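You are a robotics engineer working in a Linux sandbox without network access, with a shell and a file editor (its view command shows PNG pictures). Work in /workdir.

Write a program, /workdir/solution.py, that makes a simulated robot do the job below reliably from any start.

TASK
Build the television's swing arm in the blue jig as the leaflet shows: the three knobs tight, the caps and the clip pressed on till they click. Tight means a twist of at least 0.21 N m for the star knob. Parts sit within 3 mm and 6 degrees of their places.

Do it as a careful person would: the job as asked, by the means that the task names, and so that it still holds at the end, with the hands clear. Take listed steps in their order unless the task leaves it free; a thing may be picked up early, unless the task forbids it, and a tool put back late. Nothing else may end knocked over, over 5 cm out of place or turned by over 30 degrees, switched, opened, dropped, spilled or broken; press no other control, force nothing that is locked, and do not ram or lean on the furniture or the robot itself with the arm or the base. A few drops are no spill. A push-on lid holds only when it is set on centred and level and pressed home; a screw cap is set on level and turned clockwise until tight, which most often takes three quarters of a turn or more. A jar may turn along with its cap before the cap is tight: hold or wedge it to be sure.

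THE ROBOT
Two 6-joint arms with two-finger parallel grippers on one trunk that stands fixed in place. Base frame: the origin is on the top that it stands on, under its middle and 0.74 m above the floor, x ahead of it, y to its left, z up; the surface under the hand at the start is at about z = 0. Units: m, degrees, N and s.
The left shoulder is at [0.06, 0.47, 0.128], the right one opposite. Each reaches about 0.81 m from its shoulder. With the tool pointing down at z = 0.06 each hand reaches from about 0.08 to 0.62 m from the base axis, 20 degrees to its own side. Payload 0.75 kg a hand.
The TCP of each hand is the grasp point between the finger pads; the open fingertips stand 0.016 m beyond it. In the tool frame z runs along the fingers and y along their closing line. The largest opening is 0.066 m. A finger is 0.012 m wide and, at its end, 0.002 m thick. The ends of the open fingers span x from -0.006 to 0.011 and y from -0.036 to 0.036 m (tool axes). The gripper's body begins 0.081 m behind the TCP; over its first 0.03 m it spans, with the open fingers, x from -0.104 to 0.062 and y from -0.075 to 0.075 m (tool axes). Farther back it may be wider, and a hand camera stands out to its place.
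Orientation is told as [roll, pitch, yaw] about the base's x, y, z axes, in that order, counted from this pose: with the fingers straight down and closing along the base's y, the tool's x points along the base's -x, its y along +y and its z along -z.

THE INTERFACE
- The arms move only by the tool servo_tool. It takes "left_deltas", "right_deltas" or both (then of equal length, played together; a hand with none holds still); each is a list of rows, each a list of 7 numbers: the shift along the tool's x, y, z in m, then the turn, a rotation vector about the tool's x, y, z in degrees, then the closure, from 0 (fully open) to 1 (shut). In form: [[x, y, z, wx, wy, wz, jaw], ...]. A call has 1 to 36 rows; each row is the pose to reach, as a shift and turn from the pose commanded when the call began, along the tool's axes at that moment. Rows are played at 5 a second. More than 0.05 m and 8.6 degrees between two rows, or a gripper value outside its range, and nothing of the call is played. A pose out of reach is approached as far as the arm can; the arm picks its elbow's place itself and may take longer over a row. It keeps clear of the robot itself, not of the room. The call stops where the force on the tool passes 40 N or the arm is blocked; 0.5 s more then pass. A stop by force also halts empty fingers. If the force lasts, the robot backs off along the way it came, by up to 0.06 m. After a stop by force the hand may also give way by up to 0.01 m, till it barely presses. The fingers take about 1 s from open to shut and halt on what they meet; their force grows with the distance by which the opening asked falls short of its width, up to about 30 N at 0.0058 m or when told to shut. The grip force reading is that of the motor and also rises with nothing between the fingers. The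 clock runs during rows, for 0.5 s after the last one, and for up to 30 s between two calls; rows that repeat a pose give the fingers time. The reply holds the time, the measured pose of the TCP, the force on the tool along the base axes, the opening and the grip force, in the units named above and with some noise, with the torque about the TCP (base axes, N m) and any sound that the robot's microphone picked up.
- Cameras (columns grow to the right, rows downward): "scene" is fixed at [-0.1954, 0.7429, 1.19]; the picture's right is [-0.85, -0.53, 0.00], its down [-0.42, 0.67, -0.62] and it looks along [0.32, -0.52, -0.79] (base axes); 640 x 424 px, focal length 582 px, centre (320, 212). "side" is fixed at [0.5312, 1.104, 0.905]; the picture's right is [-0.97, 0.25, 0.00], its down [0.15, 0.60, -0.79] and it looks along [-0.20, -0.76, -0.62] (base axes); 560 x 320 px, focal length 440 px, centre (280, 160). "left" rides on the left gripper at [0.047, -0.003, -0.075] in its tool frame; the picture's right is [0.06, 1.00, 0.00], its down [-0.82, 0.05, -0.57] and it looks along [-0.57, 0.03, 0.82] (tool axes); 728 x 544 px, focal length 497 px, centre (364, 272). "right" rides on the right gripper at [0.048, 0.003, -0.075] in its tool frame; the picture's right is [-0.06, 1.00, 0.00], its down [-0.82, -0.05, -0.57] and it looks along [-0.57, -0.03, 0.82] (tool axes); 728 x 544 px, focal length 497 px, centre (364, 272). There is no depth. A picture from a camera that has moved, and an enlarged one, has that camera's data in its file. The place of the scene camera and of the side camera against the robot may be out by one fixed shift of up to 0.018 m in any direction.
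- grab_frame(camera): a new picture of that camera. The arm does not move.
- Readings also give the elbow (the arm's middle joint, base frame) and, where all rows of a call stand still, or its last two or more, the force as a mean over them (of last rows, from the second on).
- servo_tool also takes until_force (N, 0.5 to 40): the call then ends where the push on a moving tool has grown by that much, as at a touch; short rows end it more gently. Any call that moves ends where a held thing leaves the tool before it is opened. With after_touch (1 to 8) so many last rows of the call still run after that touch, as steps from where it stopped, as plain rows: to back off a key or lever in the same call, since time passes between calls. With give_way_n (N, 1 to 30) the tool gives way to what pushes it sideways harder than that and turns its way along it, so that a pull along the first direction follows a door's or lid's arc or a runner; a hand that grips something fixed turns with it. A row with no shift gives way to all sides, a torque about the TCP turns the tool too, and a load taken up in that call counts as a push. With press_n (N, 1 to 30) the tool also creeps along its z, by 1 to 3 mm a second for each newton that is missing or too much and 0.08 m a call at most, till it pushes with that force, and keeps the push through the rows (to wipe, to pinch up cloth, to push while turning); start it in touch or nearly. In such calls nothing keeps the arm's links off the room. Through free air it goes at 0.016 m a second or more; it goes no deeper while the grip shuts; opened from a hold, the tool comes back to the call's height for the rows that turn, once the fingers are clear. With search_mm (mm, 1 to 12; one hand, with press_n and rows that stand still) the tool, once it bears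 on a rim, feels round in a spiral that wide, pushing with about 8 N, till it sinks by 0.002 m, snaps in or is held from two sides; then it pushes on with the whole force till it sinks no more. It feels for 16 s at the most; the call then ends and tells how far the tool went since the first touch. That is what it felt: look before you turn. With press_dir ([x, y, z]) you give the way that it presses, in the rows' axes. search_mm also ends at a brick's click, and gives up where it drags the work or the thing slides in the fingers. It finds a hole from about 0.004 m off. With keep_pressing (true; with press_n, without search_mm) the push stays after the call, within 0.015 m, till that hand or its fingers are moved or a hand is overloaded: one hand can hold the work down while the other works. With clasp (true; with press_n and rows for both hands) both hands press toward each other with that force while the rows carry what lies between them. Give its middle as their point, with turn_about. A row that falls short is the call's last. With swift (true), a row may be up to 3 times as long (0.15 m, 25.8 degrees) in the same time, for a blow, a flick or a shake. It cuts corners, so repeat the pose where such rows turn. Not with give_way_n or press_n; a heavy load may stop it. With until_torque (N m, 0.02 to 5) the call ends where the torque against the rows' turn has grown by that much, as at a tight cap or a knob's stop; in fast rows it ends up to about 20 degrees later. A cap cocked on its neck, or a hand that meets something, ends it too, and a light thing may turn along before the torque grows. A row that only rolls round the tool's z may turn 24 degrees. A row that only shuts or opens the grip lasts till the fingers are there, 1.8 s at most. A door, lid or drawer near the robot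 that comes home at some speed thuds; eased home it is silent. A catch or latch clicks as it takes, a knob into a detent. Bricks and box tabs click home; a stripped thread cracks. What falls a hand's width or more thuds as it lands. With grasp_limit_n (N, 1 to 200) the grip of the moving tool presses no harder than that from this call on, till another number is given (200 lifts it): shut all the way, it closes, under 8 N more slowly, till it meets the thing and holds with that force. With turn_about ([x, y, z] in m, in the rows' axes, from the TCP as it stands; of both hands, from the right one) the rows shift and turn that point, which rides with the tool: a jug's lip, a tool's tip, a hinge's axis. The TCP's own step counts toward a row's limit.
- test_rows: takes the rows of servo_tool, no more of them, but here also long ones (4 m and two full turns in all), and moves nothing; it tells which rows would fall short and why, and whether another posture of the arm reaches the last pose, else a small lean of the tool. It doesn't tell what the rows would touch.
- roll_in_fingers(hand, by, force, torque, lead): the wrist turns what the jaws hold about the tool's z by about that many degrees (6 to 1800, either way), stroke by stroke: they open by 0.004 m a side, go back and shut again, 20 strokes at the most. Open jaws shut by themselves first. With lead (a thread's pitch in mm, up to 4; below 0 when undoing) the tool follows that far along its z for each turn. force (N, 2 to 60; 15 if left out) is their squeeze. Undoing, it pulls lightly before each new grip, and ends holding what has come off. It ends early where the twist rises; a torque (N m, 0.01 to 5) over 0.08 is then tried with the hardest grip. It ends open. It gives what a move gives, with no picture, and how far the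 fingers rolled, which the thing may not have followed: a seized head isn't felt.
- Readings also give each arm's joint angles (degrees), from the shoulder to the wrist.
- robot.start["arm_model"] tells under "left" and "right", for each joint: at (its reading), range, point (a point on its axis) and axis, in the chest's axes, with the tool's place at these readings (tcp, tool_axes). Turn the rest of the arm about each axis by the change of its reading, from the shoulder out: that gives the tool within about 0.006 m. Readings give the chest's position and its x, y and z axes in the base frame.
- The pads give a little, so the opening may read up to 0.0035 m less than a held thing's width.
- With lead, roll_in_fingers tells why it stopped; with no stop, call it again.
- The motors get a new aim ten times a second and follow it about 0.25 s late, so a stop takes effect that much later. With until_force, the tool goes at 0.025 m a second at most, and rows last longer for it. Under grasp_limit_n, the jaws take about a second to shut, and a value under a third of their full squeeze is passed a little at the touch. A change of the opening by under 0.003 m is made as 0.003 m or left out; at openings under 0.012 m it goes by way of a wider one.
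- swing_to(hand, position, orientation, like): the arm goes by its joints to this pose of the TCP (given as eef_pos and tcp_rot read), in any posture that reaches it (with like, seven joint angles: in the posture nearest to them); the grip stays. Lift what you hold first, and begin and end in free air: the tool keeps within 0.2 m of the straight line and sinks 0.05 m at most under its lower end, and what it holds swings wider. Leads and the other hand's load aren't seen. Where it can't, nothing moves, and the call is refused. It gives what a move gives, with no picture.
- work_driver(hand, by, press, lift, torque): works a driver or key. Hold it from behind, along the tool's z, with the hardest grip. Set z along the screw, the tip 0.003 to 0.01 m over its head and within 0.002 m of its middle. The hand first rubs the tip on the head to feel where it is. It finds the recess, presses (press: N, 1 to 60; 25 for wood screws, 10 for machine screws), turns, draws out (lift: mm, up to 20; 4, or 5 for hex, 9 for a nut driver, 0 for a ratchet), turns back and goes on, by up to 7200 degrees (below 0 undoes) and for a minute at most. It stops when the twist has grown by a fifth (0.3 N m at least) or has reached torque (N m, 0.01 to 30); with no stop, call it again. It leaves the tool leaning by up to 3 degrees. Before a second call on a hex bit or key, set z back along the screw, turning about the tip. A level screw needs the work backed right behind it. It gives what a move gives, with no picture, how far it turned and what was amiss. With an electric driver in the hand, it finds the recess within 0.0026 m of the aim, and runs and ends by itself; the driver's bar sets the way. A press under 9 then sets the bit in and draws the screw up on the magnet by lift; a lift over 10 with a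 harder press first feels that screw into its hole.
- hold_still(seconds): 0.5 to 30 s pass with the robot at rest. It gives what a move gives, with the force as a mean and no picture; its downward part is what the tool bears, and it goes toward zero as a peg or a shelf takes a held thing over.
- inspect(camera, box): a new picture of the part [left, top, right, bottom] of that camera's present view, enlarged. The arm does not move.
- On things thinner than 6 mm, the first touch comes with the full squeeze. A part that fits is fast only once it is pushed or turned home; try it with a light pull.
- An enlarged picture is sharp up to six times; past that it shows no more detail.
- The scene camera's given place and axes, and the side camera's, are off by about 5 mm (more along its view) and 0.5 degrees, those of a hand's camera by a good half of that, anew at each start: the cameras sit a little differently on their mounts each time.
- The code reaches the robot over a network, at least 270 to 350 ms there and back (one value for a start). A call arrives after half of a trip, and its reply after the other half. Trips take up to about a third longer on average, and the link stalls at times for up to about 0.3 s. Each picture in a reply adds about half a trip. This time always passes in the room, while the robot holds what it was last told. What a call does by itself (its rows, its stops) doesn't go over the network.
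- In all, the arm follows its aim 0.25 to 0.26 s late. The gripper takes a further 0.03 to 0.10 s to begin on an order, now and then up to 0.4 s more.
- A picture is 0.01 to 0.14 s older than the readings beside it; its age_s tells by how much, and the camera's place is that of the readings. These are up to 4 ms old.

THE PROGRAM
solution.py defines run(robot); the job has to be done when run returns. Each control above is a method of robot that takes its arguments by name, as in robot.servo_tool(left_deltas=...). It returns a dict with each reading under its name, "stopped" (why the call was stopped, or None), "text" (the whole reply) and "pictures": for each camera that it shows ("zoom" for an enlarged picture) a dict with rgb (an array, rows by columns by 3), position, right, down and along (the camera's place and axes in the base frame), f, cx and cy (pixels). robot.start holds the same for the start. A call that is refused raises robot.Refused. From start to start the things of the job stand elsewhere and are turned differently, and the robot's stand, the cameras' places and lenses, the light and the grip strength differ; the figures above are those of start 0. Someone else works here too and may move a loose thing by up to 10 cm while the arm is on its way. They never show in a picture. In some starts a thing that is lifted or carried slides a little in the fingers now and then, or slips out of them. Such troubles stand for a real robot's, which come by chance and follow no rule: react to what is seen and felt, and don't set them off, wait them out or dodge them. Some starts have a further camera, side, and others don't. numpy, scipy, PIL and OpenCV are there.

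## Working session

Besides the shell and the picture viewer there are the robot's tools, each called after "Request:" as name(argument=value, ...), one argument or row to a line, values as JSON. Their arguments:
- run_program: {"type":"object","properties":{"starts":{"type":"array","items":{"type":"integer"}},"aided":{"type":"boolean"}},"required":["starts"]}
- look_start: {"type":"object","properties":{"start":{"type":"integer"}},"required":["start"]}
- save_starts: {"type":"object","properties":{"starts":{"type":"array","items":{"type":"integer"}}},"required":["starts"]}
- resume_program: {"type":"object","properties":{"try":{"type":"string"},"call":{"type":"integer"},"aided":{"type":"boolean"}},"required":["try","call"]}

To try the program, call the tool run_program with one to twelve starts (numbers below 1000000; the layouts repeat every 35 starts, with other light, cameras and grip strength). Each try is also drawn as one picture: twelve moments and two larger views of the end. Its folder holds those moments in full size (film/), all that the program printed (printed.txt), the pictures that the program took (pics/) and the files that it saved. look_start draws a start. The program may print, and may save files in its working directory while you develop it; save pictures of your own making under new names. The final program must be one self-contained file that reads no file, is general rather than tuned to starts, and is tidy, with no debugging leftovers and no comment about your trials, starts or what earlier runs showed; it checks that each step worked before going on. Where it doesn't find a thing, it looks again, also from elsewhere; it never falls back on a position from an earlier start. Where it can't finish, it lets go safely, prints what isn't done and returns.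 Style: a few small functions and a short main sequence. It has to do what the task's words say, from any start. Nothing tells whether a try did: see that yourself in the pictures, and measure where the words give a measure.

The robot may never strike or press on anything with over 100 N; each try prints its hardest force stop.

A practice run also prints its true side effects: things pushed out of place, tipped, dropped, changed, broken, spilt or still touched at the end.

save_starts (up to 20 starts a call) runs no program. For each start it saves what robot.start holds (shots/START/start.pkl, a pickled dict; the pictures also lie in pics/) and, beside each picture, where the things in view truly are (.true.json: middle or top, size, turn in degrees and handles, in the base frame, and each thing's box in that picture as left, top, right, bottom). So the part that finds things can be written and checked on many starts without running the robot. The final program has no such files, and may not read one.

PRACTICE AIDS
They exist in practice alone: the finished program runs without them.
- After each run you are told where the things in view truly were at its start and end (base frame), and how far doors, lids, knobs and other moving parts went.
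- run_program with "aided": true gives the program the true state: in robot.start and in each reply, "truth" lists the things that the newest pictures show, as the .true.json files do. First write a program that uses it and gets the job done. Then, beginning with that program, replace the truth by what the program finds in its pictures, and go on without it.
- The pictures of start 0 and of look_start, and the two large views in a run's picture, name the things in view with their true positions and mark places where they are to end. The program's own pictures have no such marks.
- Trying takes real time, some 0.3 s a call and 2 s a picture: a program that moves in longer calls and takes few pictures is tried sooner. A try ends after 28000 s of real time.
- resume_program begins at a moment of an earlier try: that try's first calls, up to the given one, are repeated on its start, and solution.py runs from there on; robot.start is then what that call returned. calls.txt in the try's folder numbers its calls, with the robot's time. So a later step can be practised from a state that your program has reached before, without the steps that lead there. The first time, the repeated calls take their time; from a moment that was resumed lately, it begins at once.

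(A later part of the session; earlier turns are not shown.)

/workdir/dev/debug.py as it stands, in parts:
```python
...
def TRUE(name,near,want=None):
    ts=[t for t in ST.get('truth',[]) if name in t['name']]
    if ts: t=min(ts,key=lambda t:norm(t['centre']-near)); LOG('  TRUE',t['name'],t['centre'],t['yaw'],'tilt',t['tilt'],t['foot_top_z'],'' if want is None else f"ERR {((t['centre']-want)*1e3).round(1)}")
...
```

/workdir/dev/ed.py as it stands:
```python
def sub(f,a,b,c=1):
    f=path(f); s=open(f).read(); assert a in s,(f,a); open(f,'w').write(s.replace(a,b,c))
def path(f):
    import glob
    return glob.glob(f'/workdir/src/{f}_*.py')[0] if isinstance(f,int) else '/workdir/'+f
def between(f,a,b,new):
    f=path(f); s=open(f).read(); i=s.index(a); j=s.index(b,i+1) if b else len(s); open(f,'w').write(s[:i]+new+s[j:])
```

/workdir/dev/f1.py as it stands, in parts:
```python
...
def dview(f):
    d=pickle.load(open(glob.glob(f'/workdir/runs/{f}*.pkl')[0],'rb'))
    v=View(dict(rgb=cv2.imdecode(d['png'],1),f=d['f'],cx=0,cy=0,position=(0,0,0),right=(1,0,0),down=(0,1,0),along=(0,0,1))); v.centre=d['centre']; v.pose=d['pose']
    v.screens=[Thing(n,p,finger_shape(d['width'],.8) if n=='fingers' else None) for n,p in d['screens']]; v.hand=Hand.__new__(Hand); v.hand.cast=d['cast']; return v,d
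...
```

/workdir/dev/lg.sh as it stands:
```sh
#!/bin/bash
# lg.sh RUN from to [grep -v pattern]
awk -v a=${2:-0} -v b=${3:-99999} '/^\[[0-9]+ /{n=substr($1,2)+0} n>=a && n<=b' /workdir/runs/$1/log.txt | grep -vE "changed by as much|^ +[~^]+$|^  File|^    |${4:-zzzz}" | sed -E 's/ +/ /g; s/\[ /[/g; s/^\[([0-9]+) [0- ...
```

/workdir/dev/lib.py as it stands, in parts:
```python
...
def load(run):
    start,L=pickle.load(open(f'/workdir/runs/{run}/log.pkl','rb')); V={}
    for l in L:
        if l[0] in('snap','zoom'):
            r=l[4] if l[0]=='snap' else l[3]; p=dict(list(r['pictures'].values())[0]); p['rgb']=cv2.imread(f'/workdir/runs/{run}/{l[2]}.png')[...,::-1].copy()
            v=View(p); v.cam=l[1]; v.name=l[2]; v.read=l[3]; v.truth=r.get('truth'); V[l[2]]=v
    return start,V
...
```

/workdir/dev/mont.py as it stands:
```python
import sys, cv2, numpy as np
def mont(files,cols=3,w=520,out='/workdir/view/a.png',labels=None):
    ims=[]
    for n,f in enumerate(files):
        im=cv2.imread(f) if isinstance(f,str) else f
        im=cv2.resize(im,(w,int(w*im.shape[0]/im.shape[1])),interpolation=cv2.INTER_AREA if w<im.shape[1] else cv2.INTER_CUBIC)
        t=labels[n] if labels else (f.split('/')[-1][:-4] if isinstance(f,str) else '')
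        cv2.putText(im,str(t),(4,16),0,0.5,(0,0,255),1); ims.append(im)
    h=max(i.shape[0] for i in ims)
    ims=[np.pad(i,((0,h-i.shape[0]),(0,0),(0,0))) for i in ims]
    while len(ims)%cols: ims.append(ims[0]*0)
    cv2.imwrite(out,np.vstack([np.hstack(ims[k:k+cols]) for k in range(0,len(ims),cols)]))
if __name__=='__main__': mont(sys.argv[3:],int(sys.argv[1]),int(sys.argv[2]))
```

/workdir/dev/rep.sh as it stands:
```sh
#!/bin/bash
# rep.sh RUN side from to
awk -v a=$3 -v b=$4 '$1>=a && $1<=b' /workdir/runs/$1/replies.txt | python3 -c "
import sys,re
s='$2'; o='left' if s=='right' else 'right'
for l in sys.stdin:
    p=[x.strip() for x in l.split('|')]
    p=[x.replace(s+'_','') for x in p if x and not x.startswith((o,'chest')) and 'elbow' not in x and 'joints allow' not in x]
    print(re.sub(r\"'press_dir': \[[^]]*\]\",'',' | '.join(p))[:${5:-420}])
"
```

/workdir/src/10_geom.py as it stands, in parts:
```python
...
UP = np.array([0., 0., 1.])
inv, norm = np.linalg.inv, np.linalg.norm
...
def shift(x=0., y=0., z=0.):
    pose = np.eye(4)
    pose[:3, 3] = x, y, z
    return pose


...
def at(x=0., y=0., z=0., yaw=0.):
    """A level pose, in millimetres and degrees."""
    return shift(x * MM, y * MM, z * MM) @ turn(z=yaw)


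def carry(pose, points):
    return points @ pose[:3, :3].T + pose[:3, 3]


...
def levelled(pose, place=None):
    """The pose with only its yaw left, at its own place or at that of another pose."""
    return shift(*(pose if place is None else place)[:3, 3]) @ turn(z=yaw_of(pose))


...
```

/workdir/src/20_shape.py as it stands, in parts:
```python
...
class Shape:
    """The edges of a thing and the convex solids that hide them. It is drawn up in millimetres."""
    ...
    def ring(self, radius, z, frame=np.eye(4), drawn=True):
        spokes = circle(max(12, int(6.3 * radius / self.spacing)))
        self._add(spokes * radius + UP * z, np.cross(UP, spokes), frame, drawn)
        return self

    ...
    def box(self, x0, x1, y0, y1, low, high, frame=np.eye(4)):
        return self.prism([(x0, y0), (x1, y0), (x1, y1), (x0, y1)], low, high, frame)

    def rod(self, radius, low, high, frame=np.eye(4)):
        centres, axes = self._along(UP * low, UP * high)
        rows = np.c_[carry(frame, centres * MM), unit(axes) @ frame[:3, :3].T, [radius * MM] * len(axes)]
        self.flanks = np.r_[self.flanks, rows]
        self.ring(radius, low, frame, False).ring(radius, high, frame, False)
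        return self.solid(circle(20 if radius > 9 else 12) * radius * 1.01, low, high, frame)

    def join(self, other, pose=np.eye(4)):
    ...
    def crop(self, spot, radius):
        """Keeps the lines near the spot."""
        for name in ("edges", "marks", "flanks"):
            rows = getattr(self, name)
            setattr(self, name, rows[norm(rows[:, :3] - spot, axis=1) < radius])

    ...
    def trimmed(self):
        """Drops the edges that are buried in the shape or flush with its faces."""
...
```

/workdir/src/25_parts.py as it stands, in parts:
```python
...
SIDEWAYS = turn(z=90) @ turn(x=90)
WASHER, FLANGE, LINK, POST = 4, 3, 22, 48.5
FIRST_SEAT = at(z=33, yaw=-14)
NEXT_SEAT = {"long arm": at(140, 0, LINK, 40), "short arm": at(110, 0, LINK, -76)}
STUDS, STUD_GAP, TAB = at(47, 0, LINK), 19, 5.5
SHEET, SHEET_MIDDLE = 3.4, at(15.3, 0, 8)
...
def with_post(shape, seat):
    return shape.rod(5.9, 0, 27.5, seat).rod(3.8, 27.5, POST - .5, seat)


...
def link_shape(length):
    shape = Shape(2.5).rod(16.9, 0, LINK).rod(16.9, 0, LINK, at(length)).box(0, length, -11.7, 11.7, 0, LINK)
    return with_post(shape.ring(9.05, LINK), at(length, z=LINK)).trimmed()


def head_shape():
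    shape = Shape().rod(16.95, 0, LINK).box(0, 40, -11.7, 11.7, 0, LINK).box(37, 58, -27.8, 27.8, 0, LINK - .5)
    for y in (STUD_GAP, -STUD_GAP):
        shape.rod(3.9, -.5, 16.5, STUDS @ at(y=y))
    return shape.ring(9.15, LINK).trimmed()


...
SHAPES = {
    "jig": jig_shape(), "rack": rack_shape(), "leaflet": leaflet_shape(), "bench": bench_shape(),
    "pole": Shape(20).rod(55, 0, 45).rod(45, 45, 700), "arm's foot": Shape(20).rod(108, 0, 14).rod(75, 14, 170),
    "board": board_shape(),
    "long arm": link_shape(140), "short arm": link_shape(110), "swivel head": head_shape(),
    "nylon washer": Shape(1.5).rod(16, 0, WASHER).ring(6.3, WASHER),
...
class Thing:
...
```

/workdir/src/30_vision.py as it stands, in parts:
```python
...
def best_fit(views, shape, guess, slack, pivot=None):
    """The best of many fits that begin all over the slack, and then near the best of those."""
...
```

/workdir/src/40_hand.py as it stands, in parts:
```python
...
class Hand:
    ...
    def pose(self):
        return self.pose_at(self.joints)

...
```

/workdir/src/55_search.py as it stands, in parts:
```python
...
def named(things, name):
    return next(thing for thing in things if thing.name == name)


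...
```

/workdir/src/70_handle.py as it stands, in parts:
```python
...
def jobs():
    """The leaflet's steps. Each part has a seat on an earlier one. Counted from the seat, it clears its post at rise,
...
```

View /workdir/view/a.png

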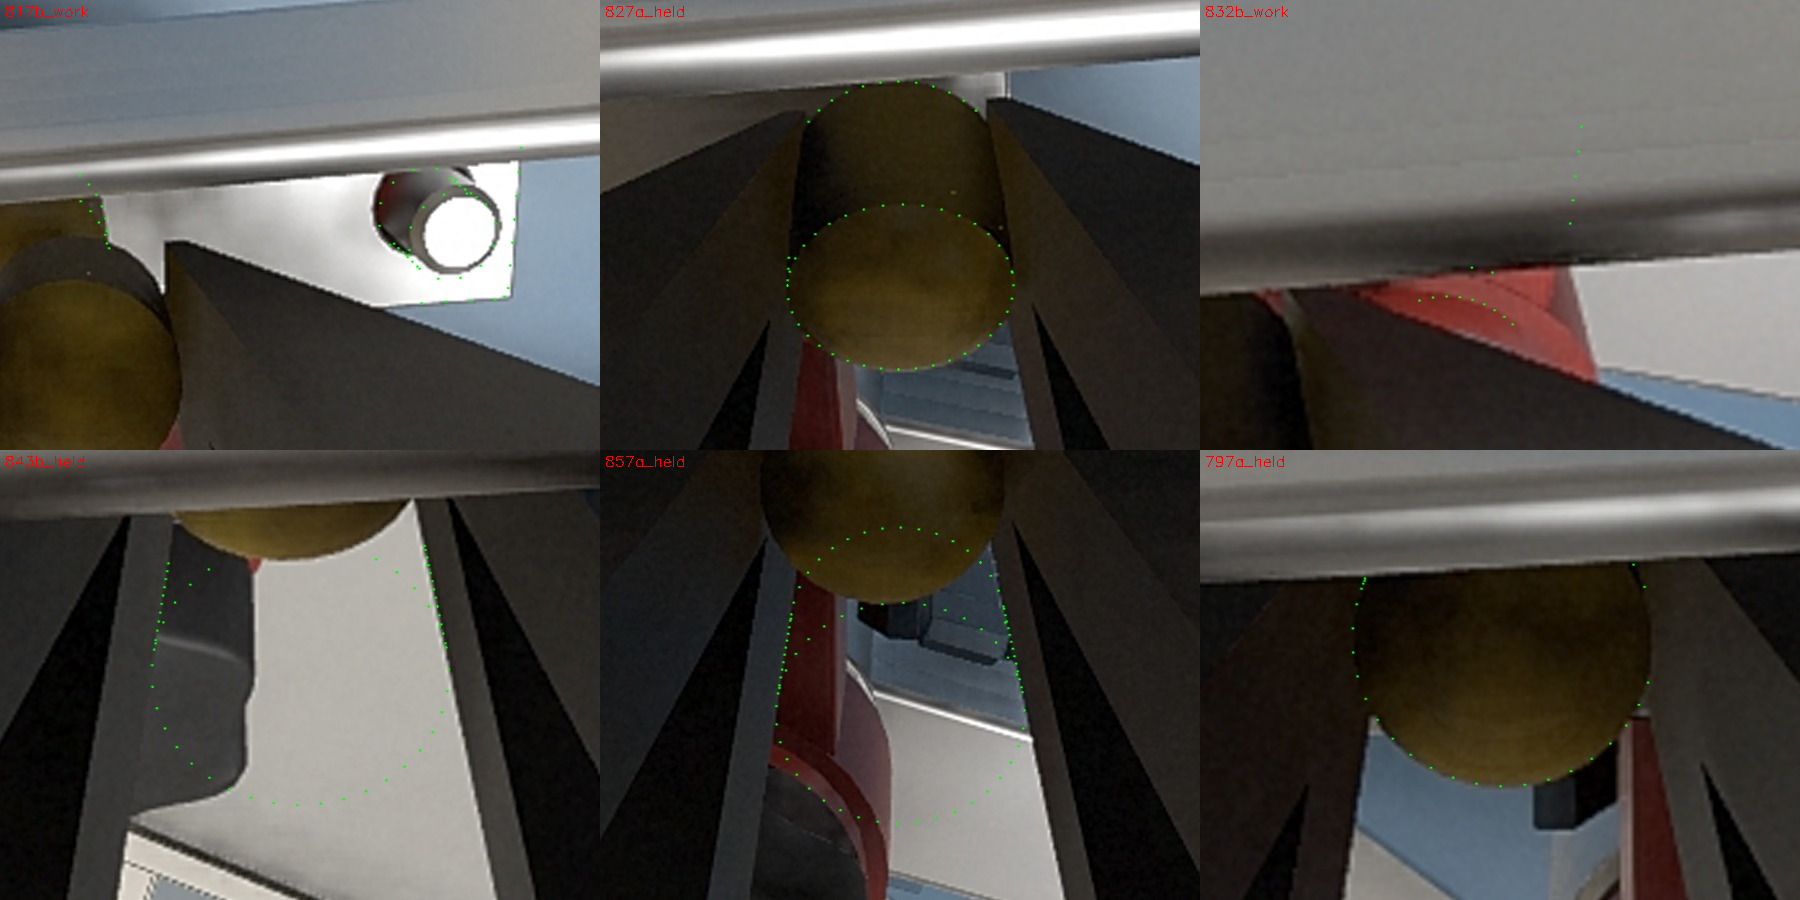

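```bash
cd /workdir && dev/lg.sh 025_start34 759 836 'stage|\[\(|\[\]|again|eased' | cut -c1-150 | tail -42; dev/rep.sh 025_start34 right 832 836 260; d=runs/025_start34/dbg; python3 dev/mont.py 3 600 $(ls $d/8[0-3]*.jpg | tail -6)
```

```text
794 step plate right -3.55 final [0.114 -0.053 0.017] 60.0 [0.316 -0.16 0.12 ] 30.0 [49.609 32.081 66.855 2.783 108.404 10.328]
799 a_take 0.6885 [-2.1 -1. -3.4 -0.7 -0.2 -0. ]
803 dipped [-2.5 0.7 -1.6 0.2 0.4 0.5]
804 width 0.0557 [-2.3 0.3 -1.8 0.1 0.4 0.5]
808 a_held 0.5142 [-0.7 0.1 1.1 0.2 -0.5 0.1]
808 TRUE television plate [0.298, -0.176, 0.165] -141.0 tilt 2 [0.115, 0.214] 
808 b_work 0.544 [0.3 0.8 -2.3 -0.2 -0.7 -0. ]
814 dipped [-1.1 -0.7 2. 0.2 -0.3 0.1]
815 wiggled [-1.8 -1.6 1.6 -0.4 0.5 0.1]
816 pressed [325.026 -159.354 148.612] [-0.4 6.2 11.3] [-4.28, -2.74, 6.12]
817 down [3.6 -4.9 18.3 -0.7 1.8 0.6]
818 a_held 0.5371 [1.2 -0.1 -2.2 -0.1 -5.1 0.4]
818 TRUE television plate [0.317, -0.166, 0.147] -141.0 tilt 4 [0.098, 0.196] 
818 DOWN plate [3.4 -4.5 20.7 2.5 -2.2 0.1]
820 a_held 0.5372 [-0.1 -0. -0.1 0.2 -0.2 0. ]
820 TRUE television plate [0.297, -0.175, 0.167] -141.0 tilt 2 [0.118, 0.215] 
820 b_work 0.5546 [2.6 1.3 -3.5 0.1 -0.8 0.6]
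824 dipped [0.5 0.8 -0.7 0.4 -0.2 -0. ]
825 wiggled [1. -0.2 -7.3 -0.6 0.7 0. ]
826 pressed [325.343 -154.15 134.548] [-20.1 -17.3 -2.6] [-2.91, 0.77, 5.48]
827 down [1.4 -0.2 8.4 -0.3 1.7 -0.6]
828 a_held 0.5905 [0.1 0. 0.1 -0.1 0.9 -0. ]
828 TRUE television plate [0.318, -0.16, 0.134] -141.0 tilt 2 [0.084, 0.183] 
828 DOWN plate [0.8 0.1 8.2 -0.7 2.5 -0.6]
829 pressed [325.729 -153.437 132.16 ] [-1.5 -1.5 9.9] [-3.78, -3.31, 5.12]
830 down [1.5 0.2 6. 0. 2.7 0. ]
831 a_held 0.5754 [0.2 0. 0.1 -0. -0.2 -0.3]
831 TRUE television plate [0.318, -0.16, 0.131] -140.0 tilt 2 [0.081, 0.181] 
831 DOWN plate [0.7 0.5 5.9 0.3 2.7 0.2]
832 STOPPED  the force on the tool passed its limit at 40 N (the readings are from after the stop)
832 TROUBLE the right arm is held up
833 STOPPED  the force on the tool passed its limit at 40 N (the readings are from after the stop)
833 TROUBLE the right arm is held up
834 STOPPED  the force on the tool passed its limit at 41 N (the readings are from after the stop)
834 TROUBLE the right arm is held up
835 STOPPED  the force on the tool passed its limit at 40 N (the readings are from after the stop)
835 TROUBLE the right arm is held up
836 STOPPED  the force on the tool passed its limit at 40 N (the readings are from after the stop)
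836 TROUBLE the right arm is held up
836 Traceback (most recent call last):
<run_path>.Trouble: the right arm is held up

832 servo_tool {'deltas': 9} clock: 2257.9 | eef_pos: [0.3195, -0.1496, 0.132] | tcp_rot: [0.6, 34.1, 40.7] | ft_force: [-15.9, -17.7, -5.4] | moment: [0.11, -0.17, 0.05] | width: 0.0557 | grasp_force: 32.2 | joint angles: [48.6, 36.1, 0.0, 61.1, 5.6, 116.5, 9
833 servo_tool {'deltas': 16} clock: 2260.2 | eef_pos: [0.3182, -0.151, 0.136] | tcp_rot: [0.8, 33.5, 40.6] | ft_force: [-12.2, -13.7, -4.2] | moment: [0.24, -0.25, -0.08] | width: 0.0557 | grasp_force: 32.7 | joint angles: [48.5, 35.1, 0.0, 62.0, 5.7, 116.0, 
834 servo_tool {'deltas': 15} clock: 2262.3 | eef_pos: [0.3181, -0.1512, 0.1358] | tcp_rot: [0.8, 33.2, 40.6] | ft_force: [-2.7, -3.7, -1.9] | moment: [-0.16, 0.2, -0.02] | width: 0.0557 | grasp_force: 32.4 | joint angles: [48.5, 34.8, 0.0, 62.4, 5.7, 115.6, 9
835 servo_tool {'deltas': 15} clock: 2264.5 | eef_pos: [0.318, -0.1514, 0.1364] | tcp_rot: [1.0, 32.9, 40.6] | ft_force: [-5.2, -5.5, -3.3] | moment: [-0.14, 0.06, 0.01] | width: 0.0557 | grasp_force: 32.3 | joint angles: [48.5, 34.5, 0.0, 62.7, 5.7, 115.3, 9.
836 servo_tool {'deltas': 15} clock: 2266.7 | eef_pos: [0.3157, -0.1539, 0.1467] | tcp_rot: [1.1, 32.3, 40.6] | ft_force: [-13.1, -15.3, -0.6] | moment: [-0.24, 0.11, -0.03] | width: 0.0557 | grasp_force: 33.6 | joint angles: [48.4, 33.0, 0.0, 63.2, 5.9, 115.8
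```

View /workdir/view/a.png

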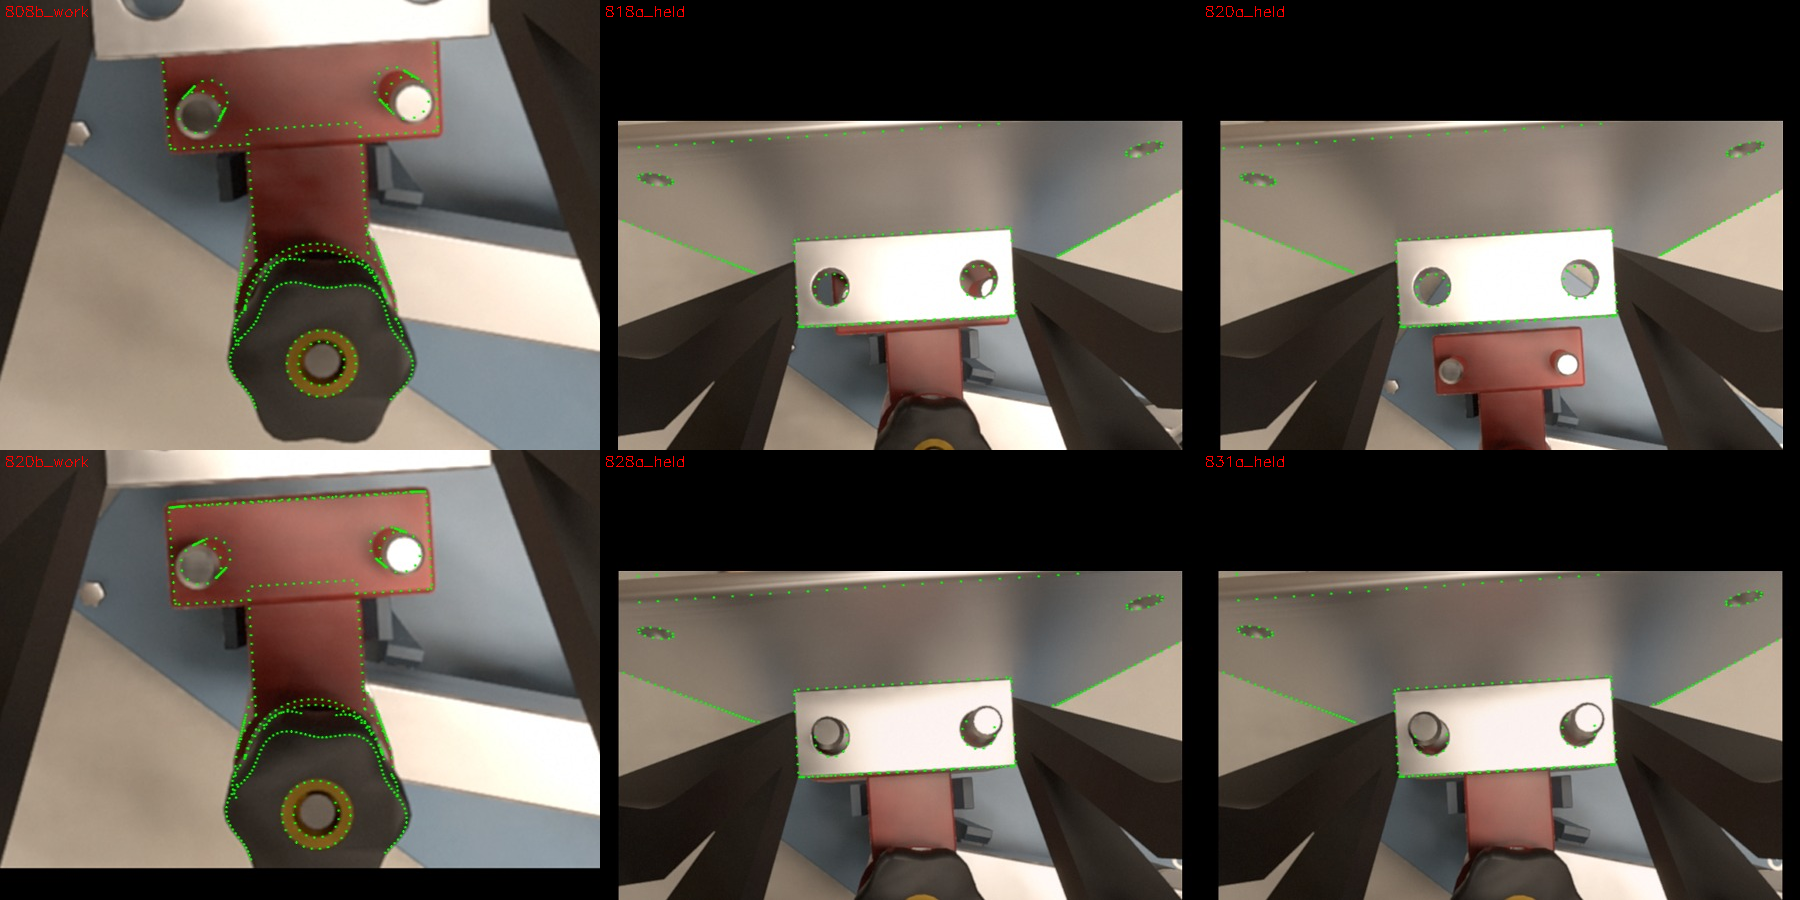

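```bash
cd /workdir && cat dev/f1.py dev/lib.py | head -120; python3 - <<'E'
import json,glob
f=sorted(glob.glob('/workdir/shots/0/pics/*scene*.true.json'))[0]
d=json.load(open(f)); d=d if isinstance(d,list) else d.get('things',d)
seen=set()
for t in d:
    if t['name'] not in seen: seen.add(t['name']); print({k:v for k,v in t.items() if k in('name','size','foot_top_z','goal','end')})
E
```

```text
from lib import *
def dview(f):
    d=pickle.load(open(glob.glob(f'/workdir/runs/{f}*.pkl')[0],'rb'))
    v=View(dict(rgb=cv2.imdecode(d['png'],1),f=d['f'],cx=0,cy=0,position=(0,0,0),right=(1,0,0),down=(0,1,0),along=(0,0,1))); v.centre=d['centre']; v.pose=d['pose']
    v.screens=[Thing(n,p,finger_shape(d['width'],.8) if n=='fingers' else None) for n,p in d['screens']]; v.hand=Hand.__new__(Hand); v.hand.cast=d['cast']; return v,d
if __name__=='__main__':
  ims=[]
  for f in sys.argv[1:]:
    v,d=dview(f); n,P=d['items'][0]; t=time.time()
    Q,s=best_fit([v],SHAPES[n],P,np.array([2,.4,2,1,5,2]),d['tool']@PAD); print(f,s,g6(P,Q),time.time()-t); ims.append(draw(v,[(SHAPES[n],Q)],True,500))
  mont(ims)
import glob, pickle, json, sys, os, time
sys.path.insert(0,'/workdir/dev')
for f in sorted(glob.glob('/workdir/src/*.py')): exec(compile(open(f).read(),f,'exec'))
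from mont import mont
LOG=SHOW=TRUE=lambda *a,**k:None
np.set_printoptions(suppress=True,linewidth=200,precision=4)
def load(run):
    start,L=pickle.load(open(f'/workdir/runs/{run}/log.pkl','rb')); V={}
    for l in L:
        if l[0] in('snap','zoom'):
            r=l[4] if l[0]=='snap' else l[3]; p=dict(list(r['pictures'].values())[0]); p['rgb']=cv2.imread(f'/workdir/runs/{run}/{l[2]}.png')[...,::-1].copy()
            v=View(p); v.cam=l[1]; v.name=l[2]; v.read=l[3]; v.truth=r.get('truth'); V[l[2]]=v
    return start,V
def draw(view,items,crop=True,size=None,pad=15):
    pts=[view.trace(view.lines(s,T),T)[0] for s,T in items]; allp=np.concatenate(pts); H,W=view.rgb.shape[:2]
    x0,y0,w,h=0,0,W,H
    if crop and len(allp):
        c=(allp.min(0)+allp.max(0))/2; e=(allp.max(0)-allp.min(0))+2*pad; w=max(e[0],e[1]*4/3); h=w*3/4; x0,y0=c[0]-w/2,c[1]-h/2
    k=(size or 728)/w
    im=cv2.warpAffine(np.ascontiguousarray(view.rgb[...,::-1]),np.array([[k,0,-x0*k],[0,k,-y0*k]]),(int(w*k+.5),int(h*k+.5)),flags=cv2.INTER_CUBIC)
    im=(255*(im/255.)**.7).astype(np.uint8)
    for p,col in zip(pts,[(0,255,0),(255,0,255),(255,255,0),(0,255,255)]*9):
        for u,v in p: cv2.circle(im,(int((u-x0)*k*16),int((v-y0)*k*16)),10,col,-1,cv2.LINE_AA,4)
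    return im
def refine(make,par,free,obs,rounds=(3,2,1.5,1,1)):
    """obs: list of [view,pose,slack]; joint fit of shape parameters and per-view poses"""
    from scipy.spatial import cKDTree
    par=dict(par); p0=dict(par); prior=[o[1].copy() for o in obs]; n=len(free)
    for sp in rounds:
        cache={}
        N=n+6*len(obs); A=np.eye(N); b=np.zeros(N); A[:n,:n]/=4; b[:n]=-np.array([par[k]-p0[k] for k in free])/4; sc=[]
        for i,(v,T,sl) in enumerate(obs):
            kw=getattr(v,'kw',{})
            if str(kw) not in cache: cache[str(kw)]=make(**{**par,**kw}),[make(**{**par,**kw,k:par[k]+.05}) for k in free]
            S,Sd=cache[str(kw)]; ln=v.lines(S,T)
            if len(ln[0])<8: sc.append(0); continue
            J,off,w=edge_terms(v,ln,T,sp); scale=np.array(sl)*([MM]*3+[np.pi/180]*3); Jp=np.zeros((len(off),n)); sc.append(w.mean())
            for j,D in enumerate(Sd):
                P,t=D.outline(carry(inv(T),v.pose[:3,3])); _,idx=cKDTree(np.c_[P,t*.01]).query(np.c_[ln[0],ln[1]*.01])
                d=P[idx]-ln[0]; tm=unit(t[idx]+ln[1]); d-=tm*(d*tm).sum(1,keepdims=True); d[norm(d,axis=1)>.4*MM]=0
                Jp[:,j]=(J[:,:3]*d).sum(1)/.05
            Jf=np.c_[Jp,J*scale]; ix=np.r_[:n,n+6*i:n+6*i+6]
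            A[np.ix_(ix,ix)]+=Jf.T*w@Jf; b[ix]+=Jf.T*w@off
            b[ix[n:]]-=gap(np.eye(4),inv(prior[i])@T)/MM**np.array([1,1,1,0,0,0])/sl
        x=np.linalg.solve(A,b)
        for j,k in enumerate(free): par[k]+=x[j]
        for i,o in enumerate(obs):
            s=x[n+6*i:n+6*i+6]*o[2]; o[1]=o[1]@shift(*s[:3]*MM)@turn(*s[3:])
    print({k:round(float(par[k]),2) for k in free},np.round(sc[:12],2))
    return par

import inspect
def defaults(f): return {k:p.default for k,p in inspect.signature(f).parameters.items()}
DOWN_=turn(y=180)
def tool_of(r,side):
    T=shift(*r[side+'_eef_pos']); T[:3,:3]=Rotation.from_euler('xyz',r[side+'_tcp_rot'],degrees=True).as_matrix(); return T@DOWN_
def g6(a,b): return gap(a,b)*[1e3,1e3,1e3,1,1,1]
def load_survey(run):
    out,truth=pickle.load(open(f'/workdir/runs/{run}/survey.pkl','rb')); hands=[]; views={}
    for side,o in out.items():
        h=Hand.__new__(Hand); h.side=side; h.shoulder=o.get('shoulder',np.array([.06,.47 if side=='left' else -.47,.128])); h.flaws=np.zeros(12); h.drift=np.eye(4); h.eye=h.mount=o['mount']; h.part=None; h.width=OPEN
        vs=[]
        for png,j in o['views']:
            v=View(dict(rgb=cv2.imdecode(png,1),f=o.get('f',497),cx=364,cy=272,position=(0,0,0),right=(1,0,0),down=(0,1,0),along=(0,0,1)))
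            v.joints=j; v.fingers=finger_shape(OPEN,.8); v.hand=h; vs.append(h.placed(v))
        h.joints=j; hands.append(h); views[h]=vs
    return hands,views,truth
def calibrated(run):
    hands,V,truth=load_survey(run); views=sum(V.values(),[])
    for h in hands: find_eye(h,V[h]); [h.placed(v) for v in V[h]]
    return hands,views,find_jig(hands,views),truth
def mosaic(views,frame=np.eye(4),xr=(-.15,.85),yr=(-1,1),res=.003):
    G=np.mgrid[xr[1]:xr[0]:-res,yr[1]:yr[0]:-res,0:1].transpose(1,2,3,0)[:,:,0]; G=carry(frame,G); im=np.zeros(G.shape,np.uint8); best=np.full(G.shape[:2],9.)
    for v in views:
        d=norm(G-v.pose[:3,3],axis=2); ok=d<best; ok[ok]=v.shows(G[ok]); c,r=v.project(G[ok]).round().astype(int).T; im[ok]=v.rgb[r,c,::-1]; best[ok]=d[ok]
    return im
RUNS=['011_start%d'%k for k in(0,3,5,8,11,12,21,22)]+['010_start16','010_start26']
def offline_cell(run):
    f=f'/tmp/cell_{run}.pkl'
    if not os.path.exists(f):
        hands,views,jig,truth=calibrated(run); pickle.dump(([h.__dict__ for h in hands],[(t.name,t.pose) for t in find_things(views,find_furniture(hands,views,jig))]),open(f,'wb'))
    hs,ts=pickle.load(open(f,'rb')); c=Cell.__new__(Cell); c.hands=[Hand.__new__(Hand) for _ in hs]
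    for h,d in zip(c.hands,hs): h.__dict__=d; h.home=shift(.3, h.shoulder[1] * .95, HIGH) @ DOWN
    c.things=[Thing(*t) for t in ts]; c.built=c.things[:1]; return c
def surveyed(run):
    """calibrated views (cached), furniture, truth"""
    f=f'/tmp/cal_{run}.pkl'; hands,V,truth=load_survey(run); views=sum(V.values(),[])
    if not os.path.exists(f):
        for h in hands: find_eye(h,V[h]); [h.placed(v) for v in V[h]]
        furn=find_furniture(hands,views,find_jig(hands,views)); pickle.dump(([(h.flaws,h.eye,h.cast) for h in hands],[(t.name,t.pose) for t in furn]),open(f,'wb'))
    hs,ts=pickle.load(open(f,'rb'))
    for h,d in zip(hands,hs): h.flaws,h.eye,h.cast=d; [h.placed(v) for v in V[h]]
    return views,[Thing(*t) for t in ts],truth
def kept(f):
    d=pickle.load(open(f,'rb')); vs=[]
    for e in d['views']:
        v=View(dict(rgb=cv2.imdecode(e['png'],1),f=e['f'],cx=0,cy=0,position=(0,0,0),right=(1,0,0),down=(0,1,0),along=(0,0,1))); v.centre=e['centre']; v.pose=e['pose']
        v.screens=[Thing(n,p,finger_shape(e['width'],.8)) for n,p in e['screens']]; v.hand=next((u.hand for u in vs if (u.hand.cast==e['cast']).all()),Hand.__new__(Hand)); v.hand.cast=e['cast']; vs.append(v)
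    return vs,[Thing(*t) for t in d['things']],d['truth']
def first_state(run):
    fs=sorted(glob.glob(f'/workdir/runs/{run}/state/*.pkl'),key=lambda f:int(os.path.basename(f)[:-4]))
    return [Thing(*t) for t in pickle.load(open(fs[0],'rb'))['things']] if fs else offline_cell(run).things
{'name': 'nylon washer', 'size': [0.032, 0.032, 0.004], 'foot_top_z': [0.018, 0.022]}
{'name': 'flanged bush', 'size': [0.028, 0.028, 0.023], 'foot_top_z': [0.0, 0.023]}
{'name': 'long arm', 'size': [0.174, 0.034, 0.07], 'foot_top_z': [0.0, 0.071]}
{'name': 'steel washer', 'size': [0.03, 0.03, 0.004], 'foot_top_z': [0.018, 0.022]}
{'name': 'short arm', 'size': [0.144, 0.034, 0.07], 'foot_top_z': [0.0, 0.071]}
{'name': 'swivel head', 'size': [0.075, 0.056, 0.039], 'foot_top_z': [0.0, 0.039]}
{'name': 'television plate', 'size': [0.026, 0.114, 0.096], 'foot_top_z': [0.0, 0.026]}
{'name': 'star knob', 'size': [0.033, 0.033, 0.017], 'foot_top_z': [0.0, 0.017]}
```

```bash
cd /workdir && cat > dev/e1.py <<'E'
from f1 import *
import re
J='ny1 bu1 LA st1 K1 ny2 bu2 SA st2 K2 ny3 bu3 HD st3 K3 PL c1 c2 CL END'.split()
def cases(prefix):
  for d in sorted(glob.glob(f'/workdir/runs/{prefix}*')):
    run=d.split('/')[-1]; cur=[]; n=0; true=None
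    for l in open(d+'/log.txt'):
        m=re.match(r'\[(\d+) ',l)
        if not m: continue
        c=int(m[1])
        if '_held' in l: tag=l.split()[2]; true=None
        if ' TRUE ' in l: true=np.array(eval(re.search(r'\[-?[\d.]+, -?[\d.]+, -?[\d.]+\]',l)[0]))
        if '_work' in l and true is not None: cur.append((f'{run}/dbg/{c:03d}{tag}',f'{run}/dbg/{c:03d}{l.split()[2]}',true,float(l.split()[3])))
        if 'SAVED' in l:
            for x in cur: yield (n,*x,true)
            cur=[]; n=int(l.split('SAVED')[1].split()[0])
if __name__=='__main__':
  jobs_=list(jobs()); R={}
  for n,fh,fw,th,score,tf in cases(sys.argv[1]):
    if tf is None or score==0: continue
    job=jobs_[n]; dh=pickle.load(open(f'/workdir/runs/{fh}.pkl','rb')); dw=pickle.load(open(f'/workdir/runs/{fw}.pkl','rb'))
    mid=SHAPES[job.name].middle; nom=dict(dw['built'][::-1])[job.base]@job.seat; seat=dw['items'][0][1]@nom
    eh=carry(dh['items'][0][1],mid)-th; es=carry(seat,mid)-tf; en=carry(nom,mid)-tf
    y=dh['tool'][:3,1]; F=np.array([np.cross(y,UP),y,UP])
    if norm(en)<.01: R.setdefault(n,[]).append(np.r_[en,F@eh,F@es,F@(es-eh),score/1e3]*1e3)
  np.set_printoptions(precision=1,formatter=dict(float=lambda x:'%5.1f'%x))
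  print('nominal-true | held err | seat err | rel')
  for n in sorted(R): a=np.array(R[n]); print(J[n].ljust(3),len(a),np.median(a,0),'sd',a[:,9:12].std(0))
E
cd dev && python3 e1.py 025
```

```text
nominal-true | held err | seat err | rel
ny1 14 [  0.4  -0.1  -1.0  -1.3  -0.1  -0.6  -0.9   0.3  -1.2   0.3   0.1  -0.6   0.6] sd [  0.4   0.7   0.6]
bu1 10 [  0.4  -0.3  -1.6  -1.2  -0.1  -0.7  -0.7  -0.6  -1.2   0.5   0.0  -0.7   0.7] sd [  0.5   0.7   0.8]
LA  8 [ -0.7  -1.1  -1.0  -1.0   0.3  -1.0  -0.3   1.1  -0.9   0.6   0.8  -0.0   0.7] sd [  0.6   1.5   0.9]
st1 13 [  0.4  -0.4  -1.0  -0.4   0.1  -0.5  -1.3  -0.0  -0.7  -0.7   0.1   0.4   0.6] sd [  1.0   1.1   2.0]
K1  9 [  0.4  -0.1  -0.5  -1.2   0.3  -1.3  -0.8   0.7  -0.3   0.0   0.6   0.9   0.6] sd [  0.5   0.5   0.6]
ny2 10 [  0.8  -1.3  -1.0  -1.1   0.2  -1.0  -1.5  -0.4  -1.1  -0.1  -0.4  -0.0   0.7] sd [  0.8   0.7   0.7]
bu2 9 [  1.3  -0.7  -1.6  -0.7  -0.3  -0.9  -0.8  -0.1  -0.5  -0.0   0.2   0.3   0.7] sd [  0.9   0.7   1.1]
st2 12 [  2.3  -1.6  -1.0  -1.2  -0.2  -1.1  -1.8  -0.8  -1.0  -0.8  -0.7   0.5   0.6] sd [  1.2   1.3   2.9]
K2  9 [  1.6  -1.4  -0.5  -1.2  -0.4  -1.3   0.2  -0.5  -0.4   0.9  -0.5   0.7   0.6] sd [  1.0   1.2   1.3]
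ny3 13 [ -0.0  -0.9  -2.0  -0.9  -0.3  -1.4   0.6  -0.2  -3.9   0.9   0.1  -2.9   0.7] sd [  1.2   1.0   1.2]
bu3 6 [  0.1  -1.0  -1.6  -0.8  -0.3  -0.9  -1.3  -0.2  -0.9  -0.6  -0.5   0.0   0.6] sd [  0.9   1.0   0.7]
HD  9 [ -0.2  -1.7  -1.8  -1.2   0.3  -0.8  -0.9  -0.2  -1.9  -0.6   0.2  -1.1   0.6] sd [  1.3   0.7   1.1]
st3 5 [ -0.1  -0.6  -2.0  -0.7  -0.2  -1.2  -0.4  -0.7  -1.4   0.3   0.1  -0.3   0.7] sd [  0.9   0.9   0.5]
K3  4 [  0.3  -0.4  -1.5  -0.5  -0.6  -1.3   0.2  -0.0  -0.5   0.7  -0.2   0.8   0.6] sd [  1.0   1.2   0.7]
PL  5 [  0.3  -1.1  -2.0  -1.7   0.2  -0.4  -0.9   0.1  -2.7   0.0   0.9  -1.1   0.6] sd [  1.2   1.0   1.4]
```

```bash
cd /workdir && cat > dev/e2.py <<'E'
from e1 import *
jobs_=list(jobs()); fs=[]
for n,fh,fw,th,score,tf in cases(sys.argv[1]):
    if J[n] in sys.argv[2:] and tf is not None:
        job=jobs_[n]; dh=pickle.load(open(f'/workdir/runs/{fh}.pkl','rb')); dw=pickle.load(open(f'/workdir/runs/{fw}.pkl','rb'))
        mid=SHAPES[job.name].middle; nom=dict(dw['built'][::-1])[job.base]@job.seat; seat=dw['items'][0][1]@nom
        e=(carry(seat,mid)-tf-carry(dh['items'][0][1],mid)+th)*1e3
        if norm(e)>2.4 and not any(fw.split('/')[0] in f and k==n for f,k in fs): fs.append((f'/workdir/runs/{fw}.jpg',n)); print(fw,J[n],e.round(1),score)
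mont([f for f,_ in fs[:12]],4,480)
E
cd dev && python3 e2.py 025 ny3 st2 st1 K2 PL
```

```text
025_start16/dbg/443b_work ny3 [-0.8 -0.5 -3.4] 0.6052
025_start18/dbg/145b_work st1 [1.9 1.2 1.1] 0.7008
025_start18/dbg/471b_work K2 [ 0.6 -1.4  1.9] 0.4751
025_start18/dbg/526b_work ny3 [-0.   3.7 -4.9] 0.6202
025_start18/dbg/798b_work PL [-2.6  0.3 -0.6] 0.5609
025_start2/dbg/271b_work st1 [ 1.3  0.4 -6.4] 0.5529
025_start2/dbg/612b_work ny3 [ 2.5 -0.4 -1.4] 0.6501
025_start2/dbg/827b_work PL [ 1.2  0.4 -2.5] 0.5595
025_start29/dbg/418b_work st2 [-0.4 -2.2  1.1] 0.6953
025_start29/dbg/517b_work ny3 [-0.1  0.4 -2.9] 0.6471
025_start29/dbg/754b_work PL [-1.2  1.2 -4.3] 0.6078
025_start31/dbg/330b_work st2 [ 1.1  1.  -2.9] 0.6355
025_start31/dbg/511b_work K2 [ 0.8  1.1 -2.3] 0.5265
025_start31/dbg/551b_work ny3 [ 0.5  2.  -1.9] 0.656
025_start34/dbg/260b_work st1 [-0.6 -3.9  2. ] 0.5586
025_start34/dbg/516b_work K2 [-1.2 -1.1  2.1] 0.5683
025_start6/dbg/417b_work K2 [ 2.3  0.5 -0.3] 0.58
```

View /workdir/view/a.png

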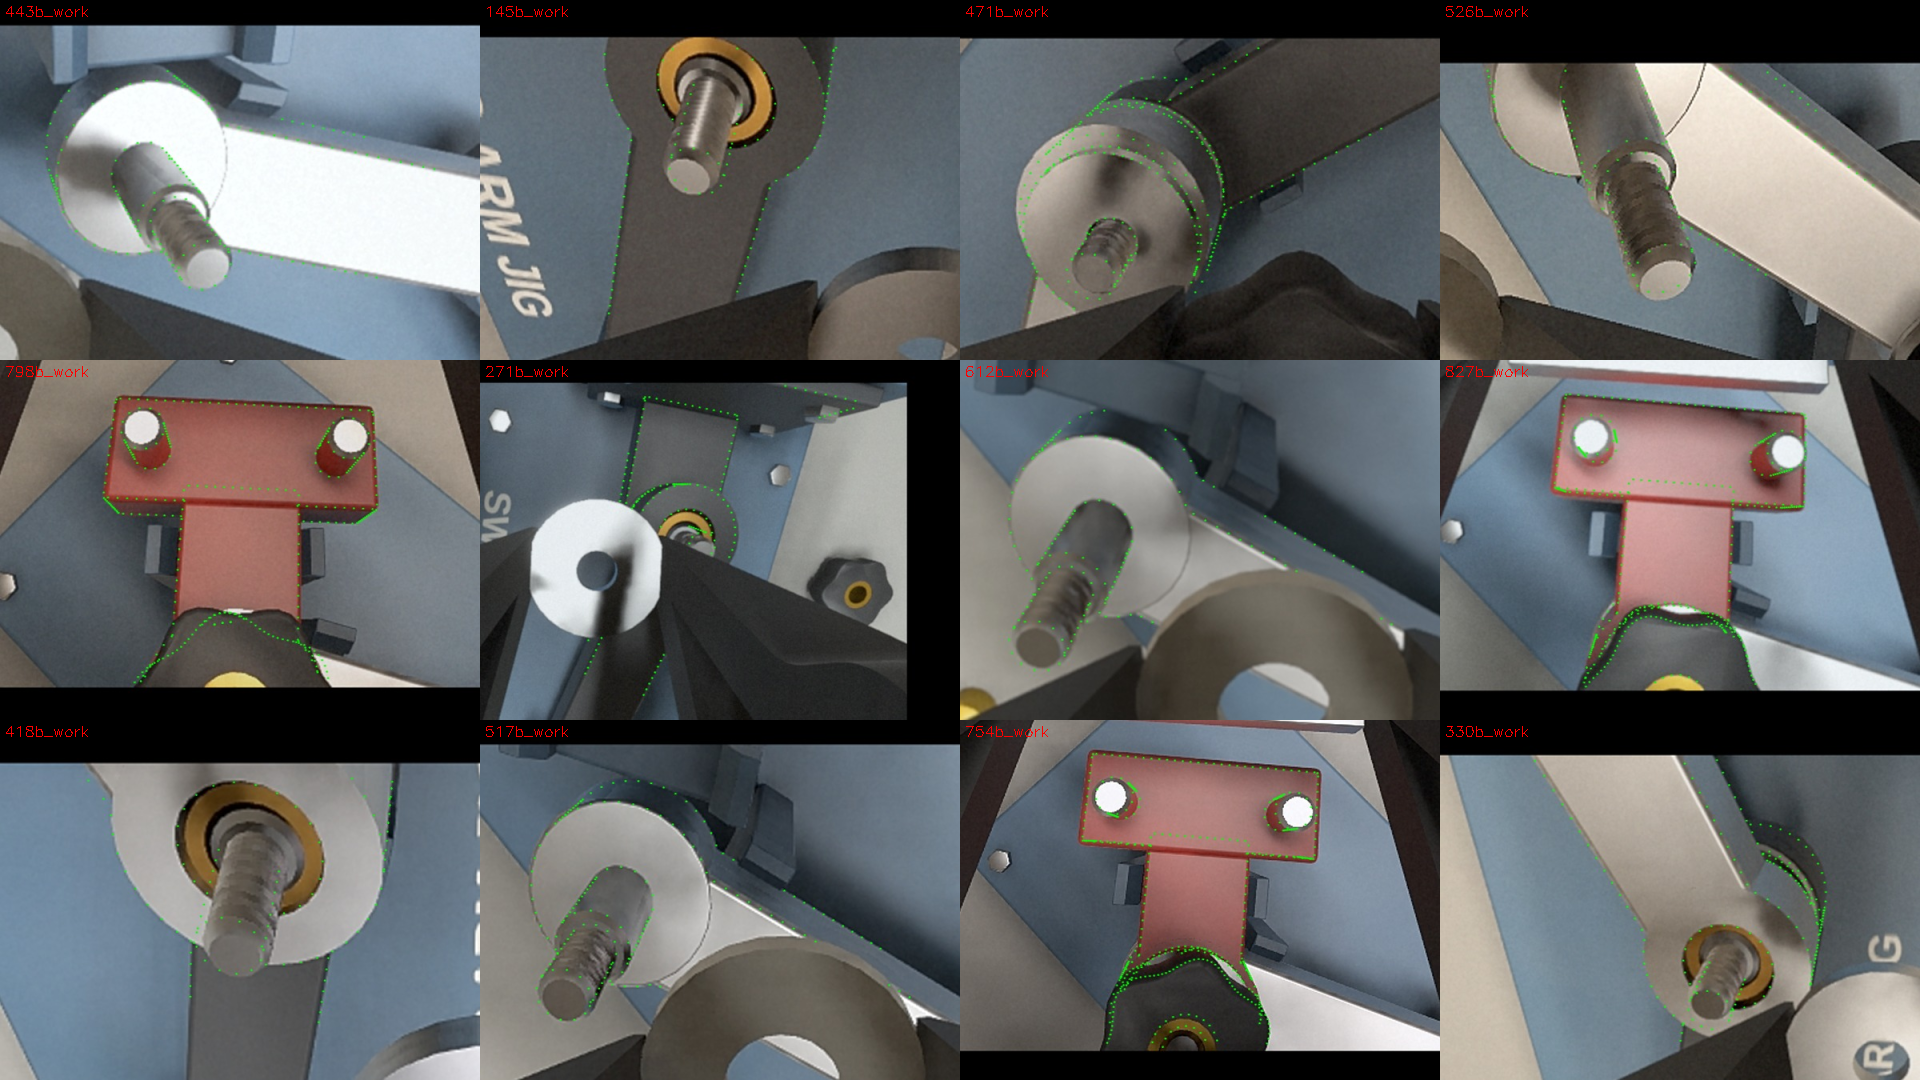

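```bash
cd /workdir/dev && python3 - <<'E'
from ed import *
sub(25,'''WASHER, FLANGE, LINK, POST = 4, 3, 22, 48.5
FIRST_SEAT = at(z=33, yaw=-14)
NEXT_SEAT = {"long arm": at(140, 0, LINK, 40), "short arm": at(110, 0, LINK, -76)}
STUDS, STUD_GAP, TAB = at(47, 0, LINK), 19, 5.5''','''WASHER, FLANGE, LINK, BOSS, POST = 4, 3, 22, 22.5, 48.5
FIRST_SEAT = at(z=33, yaw=-14)
NEXT_SEAT = {"long arm": at(140, 0, BOSS, 40), "short arm": at(110, 0, BOSS, -76)}
STUDS, STUD_GAP, TAB = at(47, 0, BOSS), 19, 5.5''')
sub(25,'''.rod(16.9, 0, LINK, at(length)).box(0, length, -11.7, 11.7, 0, LINK)
    return with_post(shape.ring(9.05, LINK), at(length, z=LINK)).trimmed()''','''.rod(16.9, 0, BOSS, at(length)).box(0, length, -11.7, 11.7, 0, LINK)
    return with_post(shape.ring(9.05, LINK), at(length, z=BOSS)).trimmed()''')
sub(25,'-27.8, 27.8, 0, LINK - .5)','-27.8, 27.8, 0, BOSS)')
sub(25,'shape.rod(3.9, -.5, 16.5,','shape.rod(3.9, 0, 16.3,')
E
cat > e3.py <<'E'
from e1 import *
jobs_=list(jobs()); R={}
opts=eval(sys.argv[2])
for n,fh,fw,th,score,tf in cases(sys.argv[1]):
    if tf is None or score==0: continue
    job=jobs_[n]; dh=pickle.load(open(f'/workdir/runs/{fh}.pkl','rb')); v,dw=dview(fw)
    built=[Thing(*dw['built'][0])]
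    for j,(nm,P) in zip(jobs_,dw['built'][1:]): built.append(Thing(nm,levelled(P,named(built,j.base).pose@j.seat)))
    mid=SHAPES[job.name].middle; nom=named(built,job.base).pose@job.seat
    if norm(carry(nom,mid)-tf)>.004: continue
    work=Shape()
    for t in built[built.index(named(built,job.base)):]: work.join(t.shape,t.pose)
    work.crop(nom[:3,3],.06); eh=carry(dh['items'][0][1],mid)-th; y=dh['tool'][:3,1]; F=np.array([np.cross(y,UP),y,UP])
    R.setdefault(n,[]).append(np.concatenate([F@(carry(best_fit([v],work,np.eye(4),o,shift(*nom[:3,3]))[0]@nom,mid)-tf-eh) for o in opts])*1e3)
np.set_printoptions(formatter=dict(float=lambda x:'%5.1f'%x))
for n in sorted(R): a=np.array(R[n]); print(J[n].ljust(3),'%2d'%len(a),np.mean(a,0),'sd',a.std(0))
a=np.concatenate(list(R.values())); np.set_printoptions(formatter=dict(float=lambda x:'%5.2f'%x)); print('rms',np.sqrt((a**2).mean(0)),'max',abs(a).max(0))
E
time python3 e3.py 025 "[(2,2,1.5,.3,.3,1.5),(2,2,.3,.3,.3,1.5),(2,2,.15,.15,.15,1)]"
```

```text
ny1 14 [  0.4   0.2  -0.5   0.4   0.3  -0.5   0.3   0.3  -0.4] sd [  0.4   0.7   0.6   0.4   0.6   0.5   0.4   0.6   0.5]
bu1 10 [  0.5  -0.0  -0.6   0.4  -0.1  -0.7   0.5   0.0  -0.7] sd [  0.5   0.7   0.8   0.7   0.8   0.6   0.5   0.7   0.6]
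LA   8 [  0.5   0.5   0.2   0.6   0.5   0.0   0.6   0.4   0.0] sd [  0.6   1.5   0.9   0.4   1.5   0.6   0.4   1.5   0.6]
st1 13 [ -0.9   0.0  -0.3  -0.7   0.1  -0.2  -0.7   0.1  -0.3] sd [  1.0   1.1   2.0   0.5   1.0   0.7   0.5   1.0   0.7]
K1   9 [  0.0   0.6   1.0   0.0   0.6   0.9   0.1   0.6   0.8] sd [  0.5   0.5   0.6   0.5   0.5   0.5   0.6   0.5   0.5]
ny2 10 [  0.0  -0.4  -0.4  -0.2  -0.3   0.2  -0.2  -0.3   0.3] sd [  0.8   0.7   0.9   0.8   0.6   0.6   0.8   0.6   0.6]
bu2  9 [ -0.4  -0.3   0.8  -0.2  -0.2   0.0  -0.0  -0.2  -0.1] sd [  0.7   0.7   0.9   0.7   0.7   0.7   0.7   0.7   0.6]
st2  7 [ -0.8  -0.1   1.1  -0.7  -0.1   1.0  -0.7  -0.1   0.9] sd [  1.3   0.9   0.3   1.2   0.9   0.4   1.2   1.0   0.5]
K2   6 [  0.5   0.5   1.1   0.5   0.5   1.2   0.5   0.4   1.2] sd [  1.0   1.0   0.8   1.0   1.0   0.6   0.9   1.0   0.6]
ny3 13 [  0.7   0.1  -2.3   0.2   0.2   0.1   0.2   0.1   0.2] sd [  1.2   1.0   1.3   1.1   0.8   0.5   1.1   0.8   0.5]
bu3  6 [ -0.4  -0.1   0.1  -0.5   0.0   0.3  -0.5  -0.0   0.3] sd [  0.9   1.1   0.8   1.1   1.2   0.2   1.1   1.2   0.2]
HD   9 [ -0.1  -0.0  -0.5  -0.2  -0.1  -0.3  -0.1  -0.1  -0.2] sd [  1.3   0.7   1.1   1.4   0.7   1.0   1.4   0.7   0.9]
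st3  5 [  0.4   0.0  -0.3   0.3   0.1  -0.0   0.2   0.1   0.0] sd [  0.9   0.9   0.5   0.9   1.0   0.5   0.8   1.0   0.5]
K3   4 [  0.5   0.1   0.9   0.5   0.1   1.0   0.5   0.0   0.9] sd [  0.9   1.1   0.7   0.9   1.1   0.4   0.9   1.1   0.4]
PL   4 [  0.6   0.2  -1.2   0.6   0.1  -0.3   0.9   0.1   0.0] sd [  1.0   0.9   0.4   1.0   1.0   0.5   1.4   1.0   0.5]
rms [ 1.05  0.96  1.40  0.95  0.94  0.80  0.96  0.93  0.79] max [ 3.62  2.38  6.37  2.22  2.28  2.02  2.78  2.36  2.01]
real	1m40.672s
user	2m23.077s
sys	0m0.156s
```

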